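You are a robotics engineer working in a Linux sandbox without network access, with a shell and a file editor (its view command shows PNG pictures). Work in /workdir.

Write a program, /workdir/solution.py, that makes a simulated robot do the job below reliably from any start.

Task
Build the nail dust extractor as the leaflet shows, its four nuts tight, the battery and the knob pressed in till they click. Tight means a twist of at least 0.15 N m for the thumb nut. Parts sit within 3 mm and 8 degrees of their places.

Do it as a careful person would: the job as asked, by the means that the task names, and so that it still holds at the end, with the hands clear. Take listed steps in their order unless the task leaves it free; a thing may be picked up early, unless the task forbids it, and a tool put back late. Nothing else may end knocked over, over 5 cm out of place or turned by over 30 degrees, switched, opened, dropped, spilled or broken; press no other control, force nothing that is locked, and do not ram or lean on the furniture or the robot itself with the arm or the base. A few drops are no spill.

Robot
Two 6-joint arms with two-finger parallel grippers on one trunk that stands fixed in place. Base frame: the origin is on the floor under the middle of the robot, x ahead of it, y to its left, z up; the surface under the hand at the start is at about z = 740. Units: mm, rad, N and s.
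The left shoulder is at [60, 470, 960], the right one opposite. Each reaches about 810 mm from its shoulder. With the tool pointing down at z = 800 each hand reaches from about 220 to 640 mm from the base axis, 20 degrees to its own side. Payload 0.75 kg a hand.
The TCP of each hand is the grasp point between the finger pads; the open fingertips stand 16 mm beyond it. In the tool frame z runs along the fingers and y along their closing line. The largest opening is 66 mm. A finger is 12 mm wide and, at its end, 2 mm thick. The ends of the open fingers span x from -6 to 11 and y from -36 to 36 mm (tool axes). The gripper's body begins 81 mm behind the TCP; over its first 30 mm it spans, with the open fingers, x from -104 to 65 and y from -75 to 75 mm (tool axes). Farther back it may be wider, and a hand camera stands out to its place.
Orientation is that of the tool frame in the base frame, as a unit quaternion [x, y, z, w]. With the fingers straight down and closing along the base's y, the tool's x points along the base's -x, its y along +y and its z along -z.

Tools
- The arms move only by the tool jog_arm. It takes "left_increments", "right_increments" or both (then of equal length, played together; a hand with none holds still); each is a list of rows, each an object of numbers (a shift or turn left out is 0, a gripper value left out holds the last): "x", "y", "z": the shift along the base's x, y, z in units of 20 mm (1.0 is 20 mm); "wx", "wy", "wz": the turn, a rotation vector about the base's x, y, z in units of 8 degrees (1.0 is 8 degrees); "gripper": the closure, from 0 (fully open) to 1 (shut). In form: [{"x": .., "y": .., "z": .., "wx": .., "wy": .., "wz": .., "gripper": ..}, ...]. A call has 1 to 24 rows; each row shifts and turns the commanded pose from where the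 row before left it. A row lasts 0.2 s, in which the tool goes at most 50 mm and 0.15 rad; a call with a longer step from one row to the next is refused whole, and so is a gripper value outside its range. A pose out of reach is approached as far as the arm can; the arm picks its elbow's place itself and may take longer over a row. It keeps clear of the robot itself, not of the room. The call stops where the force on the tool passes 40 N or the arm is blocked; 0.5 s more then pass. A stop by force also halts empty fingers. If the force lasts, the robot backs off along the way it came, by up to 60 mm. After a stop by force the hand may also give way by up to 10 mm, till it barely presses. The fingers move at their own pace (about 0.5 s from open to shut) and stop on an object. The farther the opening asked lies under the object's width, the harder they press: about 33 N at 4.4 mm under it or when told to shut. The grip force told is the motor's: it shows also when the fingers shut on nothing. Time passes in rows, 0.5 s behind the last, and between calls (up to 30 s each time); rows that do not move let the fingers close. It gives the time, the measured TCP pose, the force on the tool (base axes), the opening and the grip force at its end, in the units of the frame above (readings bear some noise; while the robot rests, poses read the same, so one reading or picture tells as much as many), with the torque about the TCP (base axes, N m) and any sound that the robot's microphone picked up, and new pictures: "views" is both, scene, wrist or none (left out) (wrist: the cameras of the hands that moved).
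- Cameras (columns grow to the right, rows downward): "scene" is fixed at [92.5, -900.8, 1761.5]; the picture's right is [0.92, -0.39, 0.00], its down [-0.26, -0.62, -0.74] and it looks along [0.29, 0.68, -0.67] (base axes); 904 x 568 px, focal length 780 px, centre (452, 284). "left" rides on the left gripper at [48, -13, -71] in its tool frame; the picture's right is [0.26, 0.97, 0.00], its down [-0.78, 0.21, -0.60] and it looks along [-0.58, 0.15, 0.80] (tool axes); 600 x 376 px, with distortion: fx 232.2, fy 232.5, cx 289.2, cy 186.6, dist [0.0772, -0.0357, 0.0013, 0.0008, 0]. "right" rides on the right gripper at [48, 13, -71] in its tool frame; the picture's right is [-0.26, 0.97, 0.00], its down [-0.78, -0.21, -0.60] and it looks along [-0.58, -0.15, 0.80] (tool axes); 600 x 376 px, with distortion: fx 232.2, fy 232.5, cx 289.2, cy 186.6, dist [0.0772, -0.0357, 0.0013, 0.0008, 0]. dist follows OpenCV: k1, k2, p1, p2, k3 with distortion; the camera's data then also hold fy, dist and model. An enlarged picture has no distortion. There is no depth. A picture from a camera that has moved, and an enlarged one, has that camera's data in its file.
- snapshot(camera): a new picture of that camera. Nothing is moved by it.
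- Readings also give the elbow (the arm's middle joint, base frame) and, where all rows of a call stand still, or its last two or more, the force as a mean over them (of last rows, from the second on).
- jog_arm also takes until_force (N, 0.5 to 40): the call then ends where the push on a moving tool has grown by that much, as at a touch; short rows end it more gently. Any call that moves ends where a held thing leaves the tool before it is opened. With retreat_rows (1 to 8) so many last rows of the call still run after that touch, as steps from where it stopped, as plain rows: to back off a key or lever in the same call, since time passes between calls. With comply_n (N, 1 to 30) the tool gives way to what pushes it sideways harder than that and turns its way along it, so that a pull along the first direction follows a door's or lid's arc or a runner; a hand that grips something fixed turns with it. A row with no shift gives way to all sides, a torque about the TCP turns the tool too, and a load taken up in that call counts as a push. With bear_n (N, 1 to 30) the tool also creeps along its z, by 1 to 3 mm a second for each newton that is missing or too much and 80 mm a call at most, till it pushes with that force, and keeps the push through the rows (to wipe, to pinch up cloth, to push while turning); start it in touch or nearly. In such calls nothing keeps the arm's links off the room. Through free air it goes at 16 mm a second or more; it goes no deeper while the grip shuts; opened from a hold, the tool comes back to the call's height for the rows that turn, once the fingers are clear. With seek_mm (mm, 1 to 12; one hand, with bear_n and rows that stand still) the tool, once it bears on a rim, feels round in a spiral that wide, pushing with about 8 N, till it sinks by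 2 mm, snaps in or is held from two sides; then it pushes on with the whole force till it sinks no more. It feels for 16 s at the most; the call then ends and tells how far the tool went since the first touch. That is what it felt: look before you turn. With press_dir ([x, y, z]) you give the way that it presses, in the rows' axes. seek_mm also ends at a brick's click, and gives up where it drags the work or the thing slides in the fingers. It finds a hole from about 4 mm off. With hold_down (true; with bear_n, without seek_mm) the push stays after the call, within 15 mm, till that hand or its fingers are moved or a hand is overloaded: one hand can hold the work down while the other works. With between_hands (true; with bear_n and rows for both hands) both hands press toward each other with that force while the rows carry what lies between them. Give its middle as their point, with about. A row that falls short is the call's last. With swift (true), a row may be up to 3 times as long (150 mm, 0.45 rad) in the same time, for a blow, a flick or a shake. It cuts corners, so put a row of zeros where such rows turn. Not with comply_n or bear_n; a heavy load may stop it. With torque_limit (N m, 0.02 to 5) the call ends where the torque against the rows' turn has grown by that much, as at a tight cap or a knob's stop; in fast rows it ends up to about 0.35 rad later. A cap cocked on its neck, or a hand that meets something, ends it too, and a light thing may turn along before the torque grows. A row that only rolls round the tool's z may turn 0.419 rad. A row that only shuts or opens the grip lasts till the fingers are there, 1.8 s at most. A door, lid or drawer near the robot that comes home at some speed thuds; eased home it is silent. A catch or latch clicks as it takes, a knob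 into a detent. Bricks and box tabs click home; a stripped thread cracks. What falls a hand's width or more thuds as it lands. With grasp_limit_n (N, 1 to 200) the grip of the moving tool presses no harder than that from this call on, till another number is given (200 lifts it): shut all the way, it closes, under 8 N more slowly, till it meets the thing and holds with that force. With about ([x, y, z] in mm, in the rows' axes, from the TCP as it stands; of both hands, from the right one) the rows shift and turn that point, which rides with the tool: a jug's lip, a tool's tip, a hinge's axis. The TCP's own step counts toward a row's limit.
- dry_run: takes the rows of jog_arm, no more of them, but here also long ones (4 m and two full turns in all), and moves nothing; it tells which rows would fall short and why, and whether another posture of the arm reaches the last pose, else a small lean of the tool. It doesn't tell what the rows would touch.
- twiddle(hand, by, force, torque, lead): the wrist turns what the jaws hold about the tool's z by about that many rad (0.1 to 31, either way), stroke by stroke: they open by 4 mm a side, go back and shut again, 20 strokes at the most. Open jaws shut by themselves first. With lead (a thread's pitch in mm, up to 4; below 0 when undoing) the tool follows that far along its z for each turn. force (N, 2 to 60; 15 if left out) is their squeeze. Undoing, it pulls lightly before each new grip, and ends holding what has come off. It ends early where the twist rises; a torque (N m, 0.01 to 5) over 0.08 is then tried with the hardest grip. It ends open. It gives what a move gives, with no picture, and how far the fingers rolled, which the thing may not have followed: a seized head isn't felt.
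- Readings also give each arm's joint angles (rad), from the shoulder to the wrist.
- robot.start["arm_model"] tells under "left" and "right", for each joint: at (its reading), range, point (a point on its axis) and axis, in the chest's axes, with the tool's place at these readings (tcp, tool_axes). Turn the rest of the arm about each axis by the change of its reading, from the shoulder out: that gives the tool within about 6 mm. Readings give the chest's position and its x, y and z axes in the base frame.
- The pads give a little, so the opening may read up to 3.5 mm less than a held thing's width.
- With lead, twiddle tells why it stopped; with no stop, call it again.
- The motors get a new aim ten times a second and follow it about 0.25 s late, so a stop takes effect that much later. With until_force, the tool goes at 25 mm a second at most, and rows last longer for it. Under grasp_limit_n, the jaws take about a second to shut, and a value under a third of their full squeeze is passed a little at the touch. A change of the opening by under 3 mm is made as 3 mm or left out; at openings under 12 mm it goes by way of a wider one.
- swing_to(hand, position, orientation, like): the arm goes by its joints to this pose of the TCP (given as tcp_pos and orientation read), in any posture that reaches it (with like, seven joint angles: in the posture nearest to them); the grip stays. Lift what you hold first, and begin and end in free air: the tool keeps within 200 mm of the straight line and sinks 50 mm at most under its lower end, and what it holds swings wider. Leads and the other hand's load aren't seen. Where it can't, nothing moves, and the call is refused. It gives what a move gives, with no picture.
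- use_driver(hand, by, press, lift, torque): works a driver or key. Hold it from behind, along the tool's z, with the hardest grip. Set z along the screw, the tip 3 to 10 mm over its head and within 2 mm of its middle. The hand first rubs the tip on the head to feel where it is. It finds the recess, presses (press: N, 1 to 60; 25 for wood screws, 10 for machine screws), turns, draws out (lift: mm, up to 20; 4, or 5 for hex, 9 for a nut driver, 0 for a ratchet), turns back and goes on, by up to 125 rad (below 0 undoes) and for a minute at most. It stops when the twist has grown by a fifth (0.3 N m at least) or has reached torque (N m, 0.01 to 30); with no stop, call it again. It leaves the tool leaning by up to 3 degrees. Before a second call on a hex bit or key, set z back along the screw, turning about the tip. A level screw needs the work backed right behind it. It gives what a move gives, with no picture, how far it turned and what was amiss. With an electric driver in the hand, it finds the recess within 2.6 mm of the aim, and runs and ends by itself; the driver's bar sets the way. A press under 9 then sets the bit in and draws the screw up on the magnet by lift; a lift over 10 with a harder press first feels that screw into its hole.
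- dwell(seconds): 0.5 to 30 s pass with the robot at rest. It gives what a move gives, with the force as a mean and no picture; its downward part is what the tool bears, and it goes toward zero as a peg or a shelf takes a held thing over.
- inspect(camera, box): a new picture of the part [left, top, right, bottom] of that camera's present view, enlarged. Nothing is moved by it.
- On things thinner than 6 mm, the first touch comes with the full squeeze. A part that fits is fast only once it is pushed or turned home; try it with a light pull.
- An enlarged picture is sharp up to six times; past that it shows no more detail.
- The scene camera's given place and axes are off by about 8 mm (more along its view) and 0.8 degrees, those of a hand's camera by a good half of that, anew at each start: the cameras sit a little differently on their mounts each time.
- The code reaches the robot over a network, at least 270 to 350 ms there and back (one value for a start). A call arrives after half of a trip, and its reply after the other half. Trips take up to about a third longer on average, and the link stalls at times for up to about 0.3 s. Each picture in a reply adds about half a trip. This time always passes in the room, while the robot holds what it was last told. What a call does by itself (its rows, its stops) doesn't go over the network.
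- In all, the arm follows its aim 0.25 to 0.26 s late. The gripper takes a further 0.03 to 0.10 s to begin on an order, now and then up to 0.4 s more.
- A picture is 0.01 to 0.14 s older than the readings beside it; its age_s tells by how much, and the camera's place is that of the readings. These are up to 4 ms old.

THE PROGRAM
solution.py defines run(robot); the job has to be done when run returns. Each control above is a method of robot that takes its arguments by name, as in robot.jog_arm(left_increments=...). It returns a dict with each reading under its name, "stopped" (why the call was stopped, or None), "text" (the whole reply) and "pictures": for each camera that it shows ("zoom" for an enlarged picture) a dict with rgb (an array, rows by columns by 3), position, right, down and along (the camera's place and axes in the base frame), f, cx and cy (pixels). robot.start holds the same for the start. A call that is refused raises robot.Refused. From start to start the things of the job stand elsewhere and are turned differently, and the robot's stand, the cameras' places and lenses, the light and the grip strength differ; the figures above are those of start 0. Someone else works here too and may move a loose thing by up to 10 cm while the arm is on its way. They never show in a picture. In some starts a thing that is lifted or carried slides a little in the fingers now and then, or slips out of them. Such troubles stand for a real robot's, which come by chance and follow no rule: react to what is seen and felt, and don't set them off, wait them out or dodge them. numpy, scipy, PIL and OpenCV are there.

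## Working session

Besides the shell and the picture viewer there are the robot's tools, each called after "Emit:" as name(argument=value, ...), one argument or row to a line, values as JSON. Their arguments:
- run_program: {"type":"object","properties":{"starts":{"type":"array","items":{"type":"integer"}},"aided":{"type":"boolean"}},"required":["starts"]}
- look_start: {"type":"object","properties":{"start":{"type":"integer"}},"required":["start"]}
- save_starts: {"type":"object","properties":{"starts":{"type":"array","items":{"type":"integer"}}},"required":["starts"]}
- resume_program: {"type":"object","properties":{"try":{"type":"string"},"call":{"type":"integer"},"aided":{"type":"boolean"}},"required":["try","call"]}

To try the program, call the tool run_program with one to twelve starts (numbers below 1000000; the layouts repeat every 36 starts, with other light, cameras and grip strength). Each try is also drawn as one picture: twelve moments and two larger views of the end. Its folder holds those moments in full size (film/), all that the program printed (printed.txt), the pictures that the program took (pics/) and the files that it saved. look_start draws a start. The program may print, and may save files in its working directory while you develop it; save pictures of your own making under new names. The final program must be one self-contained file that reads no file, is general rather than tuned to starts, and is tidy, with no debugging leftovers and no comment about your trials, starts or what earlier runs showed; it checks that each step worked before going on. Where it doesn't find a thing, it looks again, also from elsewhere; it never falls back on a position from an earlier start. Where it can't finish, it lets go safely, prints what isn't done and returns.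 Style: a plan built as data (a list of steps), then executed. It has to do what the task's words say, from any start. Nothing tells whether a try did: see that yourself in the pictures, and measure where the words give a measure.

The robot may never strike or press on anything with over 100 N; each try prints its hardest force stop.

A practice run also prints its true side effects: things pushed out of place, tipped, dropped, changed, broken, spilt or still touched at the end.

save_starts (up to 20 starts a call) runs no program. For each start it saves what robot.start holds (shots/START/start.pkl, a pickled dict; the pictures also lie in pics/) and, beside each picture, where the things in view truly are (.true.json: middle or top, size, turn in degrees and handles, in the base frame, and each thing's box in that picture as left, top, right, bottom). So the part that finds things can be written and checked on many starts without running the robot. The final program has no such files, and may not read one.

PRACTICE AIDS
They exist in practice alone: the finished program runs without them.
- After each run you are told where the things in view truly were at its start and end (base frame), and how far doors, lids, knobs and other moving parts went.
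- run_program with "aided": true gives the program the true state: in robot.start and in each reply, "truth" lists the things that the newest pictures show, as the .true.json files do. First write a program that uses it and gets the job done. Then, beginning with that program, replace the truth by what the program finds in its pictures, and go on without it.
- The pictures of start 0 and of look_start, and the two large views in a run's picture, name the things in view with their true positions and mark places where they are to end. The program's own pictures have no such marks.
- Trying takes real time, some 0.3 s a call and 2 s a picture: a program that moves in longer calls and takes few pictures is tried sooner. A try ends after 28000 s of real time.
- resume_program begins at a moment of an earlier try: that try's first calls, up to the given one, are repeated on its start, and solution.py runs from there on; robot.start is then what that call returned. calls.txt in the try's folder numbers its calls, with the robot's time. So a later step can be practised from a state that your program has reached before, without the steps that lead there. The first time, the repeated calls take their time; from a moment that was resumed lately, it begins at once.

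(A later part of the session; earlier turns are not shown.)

Emit:
run_program(
  starts=[24,27,28,29,30,31,32,33,34,35,19,7],
)

```text
start 24: the program ran to its end; ended at 3532 s after 1790 calls; force stops 0; side effects: none; picture: runs/034_start24/film.png
truly, at the start (base frame, mm): extractor housing middle [451.0, 104.0, 784.0], turned -91.0 degrees; fan damper middle [472.0, 642.0, 745.0], turned -15.0 degrees; frame spacer middle [482.0, 592.0, 745.0], turned 98.0 degrees; fan damper middle [295.0, 205.0, 745.0], turned 139.0 degrees; frame spacer middle [291.0, 165.0, 745.0], turned 111.0 degrees; fan damper middle [290.0, 311.0, 745.0], turned -11.0 degrees; frame spacer middle [352.0, 338.0, 753.0], turned 33.0 degrees; fan damper middle [296.0, 453.0, 745.0], turned 141.0 degrees; frame spacer middle [406.0, 461.0, 753.0], turned 128.0 degrees; extractor fan middle [502.0, 457.0, 760.0], turned -90.0 degrees; filter frame middle [502.0, 313.0, 759.0], turned -90.0 degrees; filter cassette middle [451.0, -310.0, 758.0], turned -130.0 degrees; filter cassette middle [673.0, -397.0, 750.0], turned -139.0 degrees; extractor grille middle [502.0, -123.0, 763.0], turned -90.0 degrees; wrist rest middle [344.0, -241.0, 763.0], turned -90.0 degrees; thumb nut middle [290.0, 109.0, 747.0], turned -166.0 degrees
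truly, at the end (base frame, mm): extractor housing middle [444.0, 111.0, 784.0], turned -92.0 degrees; filter frame middle [419.0, 138.0, 804.0], turned -92.0 degrees; filter cassette middle [421.0, 165.0, 805.0], turned 88.0 degrees; filter cassette middle [419.0, 111.0, 805.0], turned 88.0 degrees; extractor grille middle [419.0, 139.0, 823.0], turned -92.0 degrees; wrist rest middle [524.0, 135.0, 833.0], turned -92.0 degrees; thumb nut middle [474.0, 189.0, 825.0], turned -157.0 degrees; thumb nut middle [365.0, 87.0, 825.0], turned 27.0 degrees; thumb nut middle [369.0, 192.0, 825.0], turned 133.0 degrees; thumb nut middle [470.0, 84.0, 825.0], turned 46.0 degrees; battery pack middle [476.0, 28.0, 781.0], turned 88.0 degrees; speed knob middle [374.0, 32.0, 795.0], turned -115.0 degrees; fan board middle [450.0, 385.0, 745.0], turned -90.0 degrees; grille board middle [450.0, -185.0, 748.0], turned -90.0 degrees
the fan at 0, 0: the fan isn't where it was
DONE

start 27: the program ran to its end; ended at 3370 s after 1720 calls; force stops 0; side effects: none; picture: runs/034_start27/film.png
truly, at the start (base frame, mm): extractor housing middle [472.0, -9.0, 784.0], turned -93.0 degrees; fan damper middle [290.0, 288.0, 745.0], turned 158.0 degrees; frame spacer middle [386.0, 216.0, 753.0], turned -9.0 degrees; fan damper middle [420.0, 375.0, 753.0], turned -118.0 degrees; frame spacer middle [281.0, 479.0, 745.0], turned 64.0 degrees; fan damper middle [278.0, 353.0, 745.0], turned 99.0 degrees; frame spacer middle [632.0, 79.0, 745.0], turned 135.0 degrees; fan damper middle [268.0, -130.0, 745.0], turned -166.0 degrees; frame spacer middle [319.0, 228.0, 745.0], turned -142.0 degrees; extractor fan middle [584.0, 404.0, 760.0], turned 34.0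 degrees; filter frame middle [542.0, 231.0, 759.0], turned -91.0 degrees; filter cassette middle [718.0, -404.0, 750.0], turned 120.0 degrees; filter cassette middle [420.0, -514.0, 750.0], turned 27.0 degrees; extractor grille middle [502.0, -223.0, 763.0], turned -90.0 degrees; wrist rest middle [344.0, -341.0, 763.0], turned -90.0 degrees; thumb nut middle [265.0, 126.0, 747.0], turned -161.0 degrees
truly, at the end (base frame, mm): extractor housing middle [401.0, 35.0, 784.0], turned -93.0 degrees; filter frame middle [378.0, 63.0, 804.0], turned -93.0 degrees; filter cassette middle [377.0, 36.0, 805.0], turned 87.0 degrees; filter cassette middle [379.0, 90.0, 805.0], turned 87.0 degrees; extractor grille middle [378.0, 63.0, 823.0], turned -93.0 degrees; wrist rest middle [483.0, 57.0, 833.0], turned -93.0 degrees; thumb nut middle [427.0, 7.0, 825.0], turned 136.0 degrees; thumb nut middle [328.0, 118.0, 825.0], turned -159.0 degrees; thumb nut middle [323.0, 13.0, 825.0], turned -50.0 degrees; thumb nut middle [433.0, 112.0, 825.0], turned 135.0 degrees; battery pack middle [432.0, -48.0, 781.0], turned -93.0 degrees; speed knob middle [330.0, -43.0, 795.0], turned 108.0 degrees; grille board middle [450.0, -285.0, 748.0], turned -90.0 degrees; fan board middle [492.0, 304.0, 745.0], turned -91.0 degrees
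the cassette at 0, 27: stopped in row 6 (right hand): the held thing left the tool; the commanded pose is now the measured one
DONE

start 28: the program ran to its end; ended at 3493 s after 1813 calls; force stops 0; side effects: none; picture: runs/034_start28/film.png
truly, at the start (base frame, mm): extractor housing middle [510.0, 150.0, 784.0], turned -90.0 degrees; fan damper middle [373.0, 258.0, 745.0], turned -130.0 degrees; frame spacer middle [666.0, 296.0, 745.0], turned 2.0 degrees; fan damper middle [458.0, 587.0, 753.0], turned 99.0 degrees; frame spacer middle [310.0, 286.0, 745.0], turned -37.0 degrees; fan damper middle [389.0, 452.0, 753.0], turned 110.0 degrees; frame spacer middle [315.0, 153.0, 745.0], turned -47.0 degrees; fan damper middle [334.0, 378.0, 745.0], turned -22.0 degrees; frame spacer middle [338.0, 430.0, 745.0], turned 55.0 degrees; extractor fan middle [660.0, 518.0, 759.0], turned 8.0 degrees; filter frame middle [555.0, 374.0, 759.0], turned -91.0 degrees; filter cassette middle [539.0, -356.0, 750.0], turned -13.0 degrees; filter cassette middle [670.0, -362.0, 750.0], turned 23.0 degrees; extractor grille middle [552.0, -73.0, 763.0], turned -90.0 degrees; wrist rest middle [394.0, -191.0, 763.0], turned -90.0 degrees; thumb nut middle [333.0, -89.0, 747.0], turned 152.0 degrees
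truly, at the end (base frame, mm): extractor housing middle [500.0, 159.0, 784.0], turned -92.0 degrees; filter frame middle [476.0, 187.0, 804.0], turned -93.0 degrees; filter cassette middle [475.0, 160.0, 805.0], turned 88.0 degrees; filter cassette middle [477.0, 213.0, 805.0], turned 87.0 degrees; extractor grille middle [476.0, 186.0, 823.0], turned -92.0 degrees; wrist rest middle [581.0, 181.0, 833.0], turned -92.0 degrees; thumb nut middle [421.0, 136.0, 825.0], turned 120.0 degrees; thumb nut middle [526.0, 131.0, 825.0], turned -147.0 degrees; thumb nut middle [426.0, 241.0, 825.0], turned 1.0 degrees; thumb nut middle [531.0, 236.0, 825.0], turned 43.0 degrees; battery pack middle [531.0, 76.0, 781.0], turned 88.0 degrees; speed knob middle [429.0, 80.0, 795.0], turned -162.0 degrees; fan board middle [505.0, 447.0, 745.0], turned -91.0 degrees; grille board middle [500.0, -135.0, 748.0], turned -90.0 degrees
the cassette at 0, -27: the cassette doesn't show in its seat
DONE

start 29: the program ran to its end; ended at 3231 s after 1666 calls; force stops 0; side effects: none; picture: runs/034_start29/film.png
truly, at the start (base frame, mm): extractor housing middle [419.0, 52.0, 784.0], turned -92.0 degrees; fan damper middle [362.0, 273.0, 753.0], turned 19.0 degrees; frame spacer middle [412.0, 257.0, 753.0], turned 148.0 degrees; fan damper middle [287.0, 311.0, 745.0], turned 88.0 degrees; frame spacer middle [282.0, 263.0, 745.0], turned 135.0 degrees; fan damper middle [327.0, 325.0, 753.0], turned -85.0 degrees; frame spacer middle [425.0, 407.0, 753.0], turned 151.0 degrees; fan damper middle [289.0, 421.0, 745.0], turned 43.0 degrees; frame spacer middle [276.0, 38.0, 745.0], turned 88.0 degrees; extractor fan middle [567.0, 434.0, 760.0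], turned 106.0 degrees; filter frame middle [513.0, 267.0, 759.0], turned -90.0 degrees; filter cassette middle [533.0, -490.0, 750.0], turned 109.0 degrees; filter cassette middle [541.0, -317.0, 758.0], turned 12.0 degrees; extractor grille middle [506.0, -171.0, 763.0], turned -91.0 degrees; wrist rest middle [343.0, -401.0, 761.0], turned 64.0 degrees; thumb nut middle [264.0, 127.0, 747.0], turned 166.0 degrees
truly, at the end (base frame, mm): extractor housing middle [421.0, 49.0, 784.0], turned -92.0 degrees; filter frame middle [396.0, 76.0, 804.0], turned -92.0 degrees; filter cassette middle [395.0, 49.0, 805.0], turned -92.0 degrees; filter cassette middle [398.0, 102.0, 805.0], turned 88.0 degrees; extractor grille middle [396.0, 76.0, 823.0], turned -92.0 degrees; wrist rest middle [501.0, 73.0, 833.0], turned 88.0 degrees; thumb nut middle [447.0, 22.0, 825.0], turned 64.0 degrees; thumb nut middle [342.0, 25.0, 825.0], turned -165.0 degrees; thumb nut middle [451.0, 127.0, 825.0], turned 53.0 degrees; thumb nut middle [346.0, 130.0, 825.0], turned -137.0 degrees; battery pack middle [452.0, -34.0, 781.0], turned -92.0 degrees; speed knob middle [351.0, -30.0, 795.0], turned 63.0 degrees; fan board middle [460.0, 339.0, 745.0], turned -90.0 degrees; grille board middle [453.0, -232.0, 748.0], turned -91.0 degrees
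DONE

start 30: the program ran to its end; ended at 3580 s after 1871 calls; force stops 0; side effects: none; picture: runs/034_start30/film.png
truly, at the start (base frame, mm): extractor housing middle [517.0, 45.0, 784.0], turned -88.0 degrees; fan damper middle [321.0, 382.0, 745.0], turned -27.0 degrees; fan damper middle [375.0, 158.0, 745.0], turned -128.0 degrees; frame spacer middle [664.0, 250.0, 745.0], turned 109.0 degrees; fan damper middle [446.0, 316.0, 753.0], turned 108.0 degrees; frame spacer middle [353.0, 77.0, 745.0], turned 72.0 degrees; fan damper middle [324.0, 268.0, 745.0], turned 120.0 degrees; frame spacer middle [340.0, 39.0, 745.0], turned 123.0 degrees; extractor fan middle [524.0, 428.0, 760.0], turned 62.0 degrees; filter frame middle [553.0, 256.0, 759.0], turned -88.0 degrees; filter cassette middle [647.0, -449.0, 750.0], turned 148.0 degrees; filter cassette middle [381.0, -479.0, 750.0], turned 23.0 degrees; extractor grille middle [552.0, -173.0, 763.0], turned -90.0 degrees; wrist rest middle [377.0, -283.0, 763.0], turned -47.0 degrees; thumb nut middle [360.0, -9.0, 747.0], turned 88.0 degrees; thumb nut middle [441.0, -112.0, 755.0], turned -82.0 degrees
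truly, at the end (base frame, mm): extractor housing middle [507.0, 56.0, 784.0], turned -89.0 degrees; extractor fan middle [481.0, 81.0, 770.0], turned 2.0 degrees; filter frame middle [481.0, 82.0, 804.0], turned -88.0 degrees; filter cassette middle [481.0, 108.0, 805.0], turned 91.0 degrees; filter cassette middle [482.0, 55.0, 805.0], turned 92.0 degrees; extractor grille middle [481.0, 82.0, 823.0], turned -88.0 degrees; wrist rest middle [586.0, 84.0, 833.0], turned 92.0 degrees; thumb nut middle [532.0, 135.0, 825.0], turned 68.0 degrees; thumb nut middle [427.0, 132.0, 825.0], turned -151.0 degrees; thumb nut middle [430.0, 28.0, 825.0], turned 117.0 degrees; thumb nut middle [535.0, 30.0, 825.0], turned -121.0 degrees; battery pack middle [543.0, -25.0, 781.0], turned 91.0 degrees; speed knob middle [442.0, -28.0, 795.0], turned -15.0 degrees; fan board middle [498.0, 326.0, 745.0], turned -88.0 degrees; grille board middle [500.0, -235.0, 748.0], turned -90.0 degrees
DONE

start 31: the program ran to its end; ended at 3548 s after 1892 calls; force stops 0; side effects: none; picture: runs/034_start31/film.png
truly, at the start (base frame, mm): extractor housing middle [462.0, 93.0, 784.0], turned -89.0 degrees; fan damper middle [389.0, 457.0, 753.0], turned -17.0 degrees; frame spacer middle [387.0, 380.0, 753.0], turned -139.0 degrees; fan damper middle [302.0, 154.0, 745.0], turned -85.0 degrees; frame spacer middle [319.0, 369.0, 753.0], turned -20.0 degrees; fan damper middle [484.0, 586.0, 745.0], turned -165.0 degrees; frame spacer middle [337.0, 599.0, 745.0], turned -157.0 degrees; fan damper middle [629.0, 203.0, 745.0], turned -32.0 degrees; frame spacer middle [653.0, 285.0, 745.0], turned -55.0 degrees; extractor fan middle [573.0, 494.0,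 760.0], turned -175.0 degrees; filter frame middle [464.0, 293.0, 759.0], turned 179.0 degrees; filter cassette middle [532.0, -402.0, 750.0], turned 119.0 degrees; filter cassette middle [343.0, -82.0, 758.0], turned 145.0 degrees; extractor grille middle [502.0, -123.0, 763.0], turned -90.0 degrees; wrist rest middle [337.0, -297.0, 763.0], turned 77.0 degrees; thumb nut middle [302.0, 84.0, 747.0], turned 109.0 degrees
truly, at the end (base frame, mm): extractor housing middle [453.0, 102.0, 784.0], turned -90.0 degrees; filter frame middle [428.0, 128.0, 804.0], turned -90.0 degrees; filter cassette middle [429.0, 101.0, 805.0], turned -90.0 degrees; filter cassette middle [428.0, 155.0, 805.0], turned 90.0 degrees; extractor grille middle [428.0, 129.0, 823.0], turned -90.0 degrees; wrist rest middle [533.0, 128.0, 833.0], turned 90.0 degrees; thumb nut middle [481.0, 76.0, 825.0], turned 40.0 degrees; thumb nut middle [375.0, 180.0, 825.0], turned 11.0 degrees; thumb nut middle [376.0, 75.0, 825.0], turned -159.0 degrees; thumb nut middle [480.0, 181.0, 825.0], turned 163.0 degrees; battery pack middle [489.0, 20.0, 781.0], turned 90.0 degrees; speed knob middle [387.0, 20.0, 795.0], turned 44.0 degrees; fan board middle [450.0, 385.0, 745.0], turned -90.0 degrees; grille board middle [450.0, -185.0, 748.0], turned -90.0 degrees
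the damper at 52, 52: the damper isn't where it was
the battery at 60, -108: the right hand doesn't get where it is sent
DONE

start 32: the program ran to its end; ended at 1164 s after 593 calls; force stops 0; side effects: none; picture: runs/034_start32/film.png
truly, at the start (base frame, mm): extractor housing middle [460.0, 50.0, 784.0], turned -90.0 degrees; fan damper middle [603.0, 474.0, 747.0], turned 101.0 degrees; frame spacer middle [287.0, 299.0, 745.0], turned -18.0 degrees; fan damper middle [290.0, 162.0, 745.0], turned 86.0 degrees; frame spacer middle [336.0, 323.0, 746.0], turned -76.0 degrees; fan damper middle [277.0, 214.0, 745.0], turned 152.0 degrees; frame spacer middle [458.0, 447.0, 753.0], turned -173.0 degrees; fan damper middle [263.0, -103.0, 745.0], turned -179.0 degrees; frame spacer middle [283.0, 370.0, 745.0], turned -98.0 degrees; extractor fan middle [411.0, 525.0, 757.0], turned -166.0 degrees; filter frame middle [553.0, 325.0, 759.0], turned 69.0 degrees; filter cassette middle [439.0, -497.0, 750.0], turned 104.0 degrees; filter cassette middle [592.0, -365.0, 758.0], turned -116.0 degrees; extractor grille middle [502.0, -173.0, 763.0], turned -90.0 degrees; wrist rest middle [344.0, -302.0, 763.0], turned -87.0 degrees; thumb nut middle [274.0, 102.0, 747.0], turned 121.0 degrees
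truly, at the end (base frame, mm): extractor housing middle [460.0, 50.0, 784.0], turned -90.0 degrees; fan damper middle [410.0, 326.0, 755.0], turned 45.0 degrees; frame spacer middle [287.0, 299.0, 745.0], turned -18.0 degrees; frame spacer middle [336.0, 323.0, 746.0], turned -76.0 degrees; frame spacer middle [458.0, 447.0, 753.0], turned -173.0 degrees; fan damper middle [488.0, 23.0, 753.0], turned -133.0 degrees; frame spacer middle [283.0, 370.0, 745.0], turned -98.0 degrees; extractor fan middle [411.0, 525.0, 757.0], turned -166.0 degrees; filter frame middle [553.0, 325.0, 759.0], turned 69.0 degrees; filter cassette middle [439.0, -497.0, 750.0], turned 104.0 degrees; filter cassette middle [592.0, -365.0, 758.0], turned -116.0 degrees; extractor grille middle [502.0, -173.0, 763.0], turned -90.0 degrees; wrist rest middle [541.0, 76.0, 833.0], turned -90.0 degrees; thumb nut middle [313.0, -10.0, 747.0], turned 130.0 degrees; thumb nut middle [431.0, -347.0, 755.0], turned -116.0 degrees; battery pack middle [495.0, -32.0, 781.0], turned -90.0 degrees
the damper at -52, -52: the frame can't be got out of the way
the damper at -52, -52: the frame can't be got out of the way
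the damper at -52, -52: the frame can't be got out of the way
the damper at -52, -52: the frame can't be got out of the way
the damper at -52, -52: the frame can't be got out of the way
the damper at -52, -52: the frame can't be got out of the way
the damper at -52, -52: the frame can't be got out of the way
the damper at -52, -52: the frame can't be got out of the way
the damper at -52, -52: the frame can't be got out of the way
FAILED [0]

start 33: the program ran to its end; ended at 3063 s after 1642 calls; force stops 0; side effects: none; picture: runs/034_start33/film.png
truly, at the start (base frame, mm): extractor housing middle [477.0, -1.0, 784.0], turned -96.0 degrees; fan damper middle [397.0, 241.0, 753.0], turned 91.0 degrees; frame spacer middle [283.0, 291.0, 745.0], turned 42.0 degrees; fan damper middle [316.0, 53.0, 745.0], turned 55.0 degrees; frame spacer middle [283.0, 403.0, 745.0], turned 97.0 degrees; fan damper middle [367.0, 308.0, 753.0], turned -102.0 degrees; frame spacer middle [273.0, 172.0, 745.0], turned 158.0 degrees; fan damper middle [612.0, 149.0, 745.0], turned -30.0 degrees; frame spacer middle [294.0, -21.0, 745.0], turned 42.0 degrees; extractor fan middle [482.0, 423.0, 760.0], turned 105.0 degrees; filter frame middle [502.0, 213.0, 759.0], turned -90.0 degrees; filter cassette middle [583.0, -457.0, 755.0], turned -125.0 degrees; filter cassette middle [466.0, -525.0, 750.0], turned 174.0 degrees; extractor grille middle [502.0, -223.0, 763.0], turned -90.0 degrees; wrist rest middle [324.0, -316.0, 763.0], turned 136.0 degrees; thumb nut middle [318.0, -504.0, 747.0], turned -48.0 degrees
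truly, at the end (base frame, mm): extractor housing middle [474.0, 5.0, 784.0], turned -95.0 degrees; filter frame middle [451.0, 33.0, 804.0], turned -95.0 degrees; filter cassette middle [454.0, 59.0, 805.0], turned -95.0 degrees; filter cassette middle [449.0, 6.0, 805.0], turned -95.0 degrees; extractor grille middle [451.0, 33.0, 823.0], turned -95.0 degrees; wrist rest middle [556.0, 24.0, 833.0], turned 85.0 degrees; thumb nut middle [403.0, 89.0, 825.0], turned -113.0 degrees; thumb nut middle [499.0, -24.0, 825.0], turned -83.0 degrees; thumb nut middle [395.0, -15.0, 825.0], turned -72.0 degrees; thumb nut middle [508.0, 81.0, 825.0], turned -79.0 degrees; battery pack middle [502.0, -80.0, 782.0], turned -95.0 degrees; speed knob middle [400.0, -71.0, 795.0], turned -98.0 degrees; fan board middle [450.0, 285.0, 745.0], turned -90.0 degrees; grille board middle [450.0, -285.0, 748.0], turned -90.0 degrees
DONE

start 34: the program ran to its end; ended at 3214 s after 1669 calls; force stops 0; side effects: none; picture: runs/034_start34/film.png
truly, at the start (base frame, mm): extractor housing middle [460.0, -11.0, 784.0], turned -88.0 degrees; fan damper middle [374.0, 171.0, 753.0], turned 93.0 degrees; frame spacer middle [364.0, 344.0, 753.0], turned -117.0 degrees; fan damper middle [277.0, 208.0, 745.0], turned -29.0 degrees; frame spacer middle [672.0, 378.0, 745.0], turned 44.0 degrees; fan damper middle [368.0, 446.0, 747.0], turned -174.0 degrees; frame spacer middle [329.0, 328.0, 753.0], turned 23.0 degrees; fan damper middle [331.0, 477.0, 745.0], turned 109.0 degrees; frame spacer middle [430.0, 153.0, 753.0], turned -132.0 degrees; extractor fan middle [480.0, 439.0, 760.0], turned -19.0 degrees; filter frame middle [545.0, 212.0,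 759.0], turned -80.0 degrees; filter cassette middle [546.0, -339.0, 758.0], turned -90.0 degrees; filter cassette middle [535.0, -462.0, 755.0], turned 10.0 degrees; extractor grille middle [502.0, -223.0, 763.0], turned -90.0 degrees; wrist rest middle [329.0, -398.0, 763.0], turned -58.0 degrees; thumb nut middle [452.0, -478.0, 747.0], turned -40.0 degrees
truly, at the end (base frame, mm): extractor housing middle [452.0, -19.0, 784.0], turned -88.0 degrees; extractor fan middle [426.0, 6.0, 770.0], turned -88.0 degrees; filter frame middle [427.0, 6.0, 804.0], turned -88.0 degrees; filter cassette middle [428.0, -20.0, 805.0], turned -88.0 degrees; filter cassette middle [425.0, 33.0, 805.0], turned 92.0 degrees; extractor grille middle [427.0, 6.0, 823.0], turned -88.0 degrees; wrist rest middle [531.0, 10.0, 833.0], turned 92.0 degrees; thumb nut middle [372.0, 56.0, 825.0], turned 58.0 degrees; thumb nut middle [481.0, -44.0, 825.0], turned 31.0 degrees; thumb nut middle [477.0, 60.0, 825.0], turned 69.0 degrees; thumb nut middle [376.0, -49.0, 825.0], turned 126.0 degrees; battery pack middle [490.0, -100.0, 782.0], turned -88.0 degrees; speed knob middle [388.0, -104.0, 795.0], turned -109.0 degrees; grille board middle [450.0, -285.0, 748.0], turned -90.0 degrees; fan board middle [450.0, 285.0, 745.0], turned -90.0 degrees
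the spacer at 52, 52: the spacer isn't where it was
DONE

start 35: the program ran to its end; ended at 3219 s after 1685 calls; force stops 0; side effects: none; picture: runs/034_start35/film.png
truly, at the start (base frame, mm): extractor housing middle [453.0, -3.0, 784.0], turned -90.0 degrees; fan damper middle [426.0, 476.0, 745.0], turned 7.0 degrees; frame spacer middle [338.0, 520.0, 745.0], turned -109.0 degrees; fan damper middle [282.0, 45.0, 745.0], turned 138.0 degrees; fan damper middle [605.0, 356.0, 747.0], turned -86.0 degrees; frame spacer middle [344.0, 478.0, 745.0], turned -4.0 degrees; fan damper middle [303.0, -13.0, 745.0], turned 6.0 degrees; frame spacer middle [313.0, 90.0, 745.0], turned 21.0 degrees; extractor fan middle [506.0, 340.0, 760.0], turned -91.0 degrees; filter frame middle [504.0, 196.0, 759.0], turned -91.0 degrees; filter cassette middle [569.0, -342.0, 758.0], turned 95.0 degrees; filter cassette middle [476.0, -540.0, 750.0], turned 101.0 degrees; extractor grille middle [488.0, -207.0, 763.0], turned -2.0 degrees; wrist rest middle [295.0, -378.0, 761.0], turned -89.0 degrees; thumb nut middle [419.0, -394.0, 755.0], turned -142.0 degrees; thumb nut middle [286.0, -72.0, 747.0], turned 90.0 degrees
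truly, at the end (base frame, mm): extractor housing middle [444.0, -9.0, 784.0], turned -88.0 degrees; extractor fan middle [419.0, 16.0, 770.0], turned -88.0 degrees; filter frame middle [419.0, 16.0, 804.0], turned -88.0 degrees; filter cassette middle [419.0, -11.0, 805.0], turned 92.0 degrees; filter cassette middle [418.0, 44.0, 805.0], turned -88.0 degrees; extractor grille middle [418.0, 17.0, 823.0], turned 92.0 degrees; wrist rest middle [523.0, 19.0, 833.0], turned -88.0 degrees; thumb nut middle [364.0, 67.0, 825.0], turned 153.0 degrees; thumb nut middle [469.0, 71.0, 825.0], turned 51.0 degrees; thumb nut middle [473.0, -34.0, 825.0], turned 149.0 degrees; thumb nut middle [368.0, -37.0, 825.0], turned 117.0 degrees; battery pack middle [481.0, -90.0, 781.0], turned -88.0 degrees; speed knob middle [380.0, -93.0, 795.0], turned -111.0 degrees; grille board middle [450.0, -285.0, 748.0], turned -90.0 degrees; fan board middle [453.0, 269.0, 745.0], turned -91.0 degrees
DONE

start 19: the program ran to its end; ended at 3825 s after 2052 calls; force stops 0; side effects: none; picture: runs/034_start19/film.png
truly, at the start (base frame, mm): extractor housing middle [513.0, 45.0, 784.0], turned -92.0 degrees; fan damper middle [369.0, 354.0, 745.0], turned 73.0 degrees; frame spacer middle [405.0, 240.0, 753.0], turned -33.0 degrees; frame spacer middle [555.0, 460.0, 753.0], turned 142.0 degrees; fan damper middle [448.0, 313.0, 753.0], turned 100.0 degrees; frame spacer middle [436.0, 479.0, 753.0], turned -28.0 degrees; fan damper middle [343.0, 322.0, 745.0], turned 6.0 degrees; frame spacer middle [329.0, 409.0, 745.0], turned -70.0 degrees; extractor fan middle [700.0, 467.0, 760.0], turned 155.0 degrees; filter frame middle [600.0, 282.0, 759.0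], turned 4.0 degrees; filter cassette middle [392.0, -150.0, 758.0], turned -55.0 degrees; filter cassette middle [579.0, -498.0, 750.0], turned -8.0 degrees; extractor grille middle [552.0, -173.0, 763.0], turned -90.0 degrees; wrist rest middle [407.0, -382.0, 763.0], turned -87.0 degrees; thumb nut middle [355.0, -55.0, 747.0], turned 4.0 degrees; thumb nut middle [326.0, 25.0, 747.0], turned 131.0 degrees
truly, at the end (base frame, mm): extractor housing middle [509.0, 52.0, 784.0], turned -93.0 degrees; extractor fan middle [486.0, 79.0, 770.0], turned 87.0 degrees; filter frame middle [485.0, 79.0, 804.0], turned 87.0 degrees; filter cassette middle [487.0, 106.0, 805.0], turned 87.0 degrees; filter cassette middle [484.0, 52.0, 805.0], turned 87.0 degrees; extractor grille middle [485.0, 80.0, 823.0], turned -93.0 degrees; wrist rest middle [590.0, 73.0, 833.0], turned -93.0 degrees; thumb nut middle [535.0, 24.0, 825.0], turned -71.0 degrees; thumb nut middle [541.0, 129.0, 825.0], turned 101.0 degrees; thumb nut middle [436.0, 134.0, 825.0], turned 137.0 degrees; thumb nut middle [430.0, 30.0, 825.0], turned -156.0 degrees; battery pack middle [539.0, -32.0, 781.0], turned 87.0 degrees; speed knob middle [437.0, -26.0, 795.0], turned -34.0 degrees; fan board middle [550.0, 366.0, 745.0], turned -96.0 degrees; grille board middle [500.0, -235.0, 748.0], turned -90.0 degrees
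the battery at 60, -108: there is no free way for the right hand
the battery at 60, -108: there is no free way for the right hand
DONE

start 7: the program ran to its end; ended at 3219 s after 1717 calls; force stops 0; side effects: none; picture: runs/034_start7/film.png
truly, at the start (base frame, mm): extractor housing middle [460.0, 0.0, 784.0], turned -90.0 degrees; fan damper middle [586.0, 190.0, 747.0], turned 92.0 degrees; frame spacer middle [375.0, 270.0, 753.0], turned 168.0 degrees; fan damper middle [480.0, 427.0, 753.0], turned -137.0 degrees; frame spacer middle [262.0, 419.0, 745.0], turned 93.0 degrees; fan damper middle [370.0, 153.0, 753.0], turned -71.0 degrees; frame spacer middle [314.0, 213.0, 753.0], turned -81.0 degrees; fan damper middle [275.0, 373.0, 745.0], turned -41.0 degrees; frame spacer middle [375.0, 501.0, 745.0], turned 141.0 degrees; extractor fan middle [539.0, 337.0, 760.0], turned -3.0 degrees; filter frame middle [495.0, 189.0, 759.0], turned -178.0 degrees; filter cassette middle [486.0, -486.0, 750.0], turned -124.0 degrees; filter cassette middle [574.0, -462.0, 755.0], turned 160.0 degrees; extractor grille middle [502.0, -223.0, 763.0], turned -90.0 degrees; wrist rest middle [346.0, -427.0, 763.0], turned 66.0 degrees; thumb nut middle [607.0, -76.0, 747.0], turned 176.0 degrees
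truly, at the end (base frame, mm): extractor housing middle [431.0, 12.0, 784.0], turned -90.0 degrees; extractor fan middle [406.0, 38.0, 770.0], turned 0.0 degrees; filter frame middle [406.0, 38.0, 804.0], turned -90.0 degrees; filter cassette middle [406.0, 11.0, 805.0], turned -90.0 degrees; filter cassette middle [407.0, 64.0, 805.0], turned -91.0 degrees; extractor grille middle [406.0, 38.0, 823.0], turned -90.0 degrees; wrist rest middle [512.0, 38.0, 833.0], turned -90.0 degrees; thumb nut middle [354.0, -14.0, 825.0], turned 159.0 degrees; thumb nut middle [459.0, 90.0, 825.0], turned -84.0 degrees; thumb nut middle [459.0, -15.0, 825.0], turned 88.0 degrees; thumb nut middle [354.0, 91.0, 825.0], turned 54.0 degrees; battery pack middle [465.0, -70.0, 781.0], turned -90.0 degrees; speed knob middle [364.0, -70.0, 795.0], turned 112.0 degrees; grille board middle [450.0, -285.0, 748.0], turned -90.0 degrees; fan board middle [441.0, 288.0, 745.0], turned -88.0 degrees
DONE
```

```bash
cd /workdir && wc -l src/*.py && ls runs | tail -15
```

```text
   171 src/a_geometry.py
   329 src/b_arm.py
   297 src/c_vision.py
   227 src/d_parts.py
    70 src/e_calibration.py
   149 src/f_bench.py
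   138 src/g_survey.py
   164 src/h_finder.py
   389 src/i_planner.py
   223 src/j_worker.py
   260 src/k_builder.py
  2417 total
033_start23
033_start3
033_start9
034_start19
034_start24
034_start27
034_start28
034_start29
034_start30
034_start31
034_start32
034_start33
034_start34
034_start35
034_start7
```

```bash
cd /workdir && grep -v '  fit\|TEXT\|  dip\|  turn' runs/034_start32/log.txt | cut -c1-200 | head -120
```

```text
   anchor 0 left [0. 0. 0.]
   anchored False [ 0.   0.  -0.1]
   anchor 1 right [-0. -0.  0.]
   anchored False [0.2 0.2 0.1]
   anchor 104 left [-1.  -0.7 -5.5]
   anchored False [-1.2 -0.6 -8.4]
   anchor 130 left [-2.2  0.7 -8.5]
   anchored False [-2.1  0.8 -8.8]
 EX 156 [ 338.3 -305.1  752. ] ['wrist rest'] ('wrist rest', array([ 343.5, -301.1,  747.7]), 'tilt 0')
 EX 160 [ 582.7 -360.8  752. ] ['cassette'] ('cassette', array([ 591.1, -363.7,  751.3]), 'tilt 0')
 EX 164 [ 437.6 -486.4  752. ] ['cassette'] ('cassette', array([ 439. , -495.4,  742.6]), 'tilt 0')
 EX 169 [402.4 520.7 752. ] ['fan', 'battery'] ('fan', array([407.3, 525.3, 743.7]), 'tilt 4')
 EX 174 [ 449.  -293.6  752. ] ['battery'] ('battery', array([ 443.3, -288.3,  749.1]), 'tilt 0')
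 EX 178 [ 501.2 -169.6  754. ] ['grille'] ('grille', array([ 500.4, -172.2,  758. ]), 'tilt 0')
 EX 183 [546.2 325.4 754. ] ['frame'] ('frame', array([549.9, 327.1, 746.6]), 'tilt 0')
 EX 188 [291.   44.6 752. ] ['nut', 'knob'] ('nut', array([290.8,  43.5, 740.7]), 'tilt 0')
 EX 192 [312.2  -9.8 752. ] ['nut', 'knob'] ('nut', array([310.9, -10.8, 741. ]), 'tilt 0')
 EX 197 [ 430.3 -349.9  752. ] ['nut', 'knob'] ('nut', array([ 430.7, -346.1,  749. ]), 'tilt 0')
 EX 202 [274.1 100.2 752. ] ['nut', 'knob'] ('nut', array([272.8, 101.7, 738.5]), 'tilt 0')
 EX 206 [ 279.9 -206.3  752. ] ['knob'] ('knob', array([ 278.7, -211.3,  740.4]), 'tilt 0')
 EX 211 [597.6 472.8 752. ] ['damper'] ('damper', array([594.5, 475.2, 747.1]), 'tilt 94')
 EX 216 [288.5 159.4 752. ] ['damper'] ('damper', array([287.3, 161.6, 739.8]), 'tilt 0')
 EX 220 [276.1 210.6 752. ] ['damper'] ('damper', array([275.1, 214. , 740.1]), 'tilt 0')
 EX 224 [ 263.5 -100.5  752. ] ['damper'] ('damper', array([ 261.9, -103.7,  741.2]), 'tilt 0')
 EX 229 [454.3 448.2 752. ] ['spacer'] ('spacer', array([454.4, 448. , 746.9]), 'tilt 0')
 EX 233 [332.4 322.6 752. ] ['spacer'] ('spacer', array([328.4, 321.7, 745.2]), 'tilt 98')
 EX 237 [281.1 368.6 752. ] ['spacer'] ('spacer', array([279.6, 370. , 738.8]), 'tilt 2')
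 EX 241 [283.2 298.5 752. ] ['spacer'] ('spacer', array([284. , 298.5, 738.6]), 'tilt 0')
CK 00 call 241 t 582.9
housing [433.2  76.4 739.2] -0.04795555280104625 props 6 things 20
STEP 0 the damper at 52, 52 call 241 real 511 cpu 79
 TAKE damper [287.3 161.6 739.8] tilt 0 left lean 0->0 cost 0.0  True call 241
   down 250 [ 0.6 -0.1  0.7  0.5 -0.1  0. ] push -0.6
   gap 13.9 15.1
   load q0.76 tilt 2.1
   load q0.71 tilt 0.2
   housing q0.67 139 [-0.1  0.5  0.  -0.1  0.   0. ]
   down 263 [ 0.3  0.3  3.   0.3 -0.2  0.1] push -1.3
   load q0.76 tilt 6.3
   insert True over -1.4 err [-0.3  0.7 -0.2  0.5  0.   0.2] push 1.5 call 270
   sighted q0.84 47 [ 0.1  0.1  0.1 -0.   0.  -0. ] call 274
CK 01 call 274 t 634.5
STEP 1 the damper at 52, -52 call 274 real 546 cpu 86
 TAKE damper [ 261.9 -103.7  741.2] tilt 0 left lean 15->15 cost 0.7  True call 274
   down 283 [ 0.5  0.4 -0.1  0.7  0.  -0. ] push -1.2
   gap 13.9 14.2
   load q0.89 tilt 1.7
   anchor 287 left [-1.5  0.8 -7.1]
   anchored False [-1.9  1.  -7.7]
   load q0.86 tilt 1.0
   housing q0.74 197 [ 0.6  0.5  0.2  0.  -0.   0.2]
   down 295 [-0.   0.3  2.9  0.3 -0.2  0.1] push -1.4
   load q0.81 tilt 0.7
   insert True over -2.3 err [-0.5  0.9 -0.8  0.5 -0.   0. ] push 0.3 call 303
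   sighted q0.86 42 [-0.3 -0.5 -0.4  0.  -0.   0. ] call 307
CK 02 call 307 t 679.3
STEP 2 the damper at -52, 52 call 307 real 563 cpu 87
 TAKE damper [275.1 214.  740.1] tilt 0 left lean 0->0 cost 0.0  True call 307
   down 316 [-0.8 -0.2 -0.5  0.1  0.3  0.1] push 1.4
   gap 14.3 12.1
   load q0.75 tilt 1.7
   load q0.77 tilt 0.8
   housing q0.67 196 [-0.4 -0.3  0.1 -0.  -0.  -0.1]
   down 330 [ 0.2 -0.4  3.1 -0.2 -0.1  0. ] push 0.3
   load q0.84 tilt 0.2
   insert True over -3.5 err [-0.6  0.7  0.9  0.1 -0.1 -0.1] push 1.0 call 337
   sighted q0.87 43 [ 0.3 -0.2 -0.1  0.   0.  -0. ] call 341
CK 03 call 341 t 727.1
STEP 3 the damper at -52, -52 call 341 real 586 cpu 87
 TAKE damper [594.5 475.2 747.1] tilt 94 left lean 5->1 cost 6.5  [404.7 328.9 755.5] call 341
   down 355 [ 0.6 -1.   2.3 -0.2  0.1  0.1] push 0.4
   gap 14.1 12.4
   down 364 [ 2.3 -0.4  1.2 -0.4 -0.6  0. ] push -0.6
 TROUBLE the damper  call 372
 EX 376 [406.3 325.6 753.4] ['damper'] ('damper', array([410.3, 323.1, 754.6]), 'tilt 90')
 TROUBLE the frame can't be got out of the way call 376
 RECOVER call 376
   anchor 378 left [-1.7  0.3 -5.5]
   anchored False [-2.1  0.9 -6.7]
 TROUBLE the frame can't be got out of the way call 380
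 RECOVER call 380
 TROUBLE the frame can't be got out of the way call 383
 RECOVER call 383
 TROUBLE the frame can't be got out of the way call 386
 RECOVER call 386
 TROUBLE the frame can't be got out of the way call 389
 RECOVER call 389
 TROUBLE the frame can't be got out of the way call 392
 RECOVER call 392
 TROUBLE the frame can't be got out of the way call 395
 RECOVER call 395
 TROUBLE the frame can't be got out of the way call 398
 RECOVER call 398
 TROUBLE the frame can't be got out of the way call 401
 TROUBLE the damper at -52, -52 failed 9 times call 401
Traceback (most recent call last):
  File "solution.py", line 2559, in main
    try: do_steps(P,w,part)
         ~~~~~~~~^^^^^^^^^^
  File "solution.py", line 2538, in do_steps
    w.do(PLAN[i]); del w.bench.real; checkpoint(P,w,'%02d'%(i+1))
    ~~~~^^^^^^^^^
  File "solution.py", line 2229, in do
    self.persist(step, lambda: self.complete(step), lambda: self.recover(step))
    ~~~~~~~~~~~~^^^^^^^^^^^^^^^^^^^^^^^^^^^^^^^^^^^^^^^^^^^^^^^^^^^^^^^^^^^^^^^
  File "solution.py", line 2222, in persist
    raise Trouble("%s failed %d times" % (name, self.TRIES))
<run_path>.Trouble: the damper at -52, -52 failed 9 times

STEP 17 the knob at -42, -108 call 402 real 676 cpu 135
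 TAKE knob [ 278.7 -211.3  740.4] tilt 0 right lean 0->0 cost 0.1  True call 402
   down 412 [ 0.7  0.7  0.6  0.4  0.5 -0.2] push 0.8
   gap 21.1 18.8
   load q0.83 tilt 0.2
   load q0.80 tilt 0.3
   housing q0.73 304 [ 0.7 -0.2 -0.1 -0.1 -0.  -0.2]
   down 425 [-0.2  0.3  0.1  0.3  0.6 -0. ] push -0.1
   load q0.75 tilt 0.6
   insert True over -0.8 err [-0.7 -1.5 -5.6 -0.1  0.7 -0.2] push 7.3 call 433
   sighted q0.81 131 [-0.4  0.  -0.4 -0.6  0.2 -0. ] call 437
```

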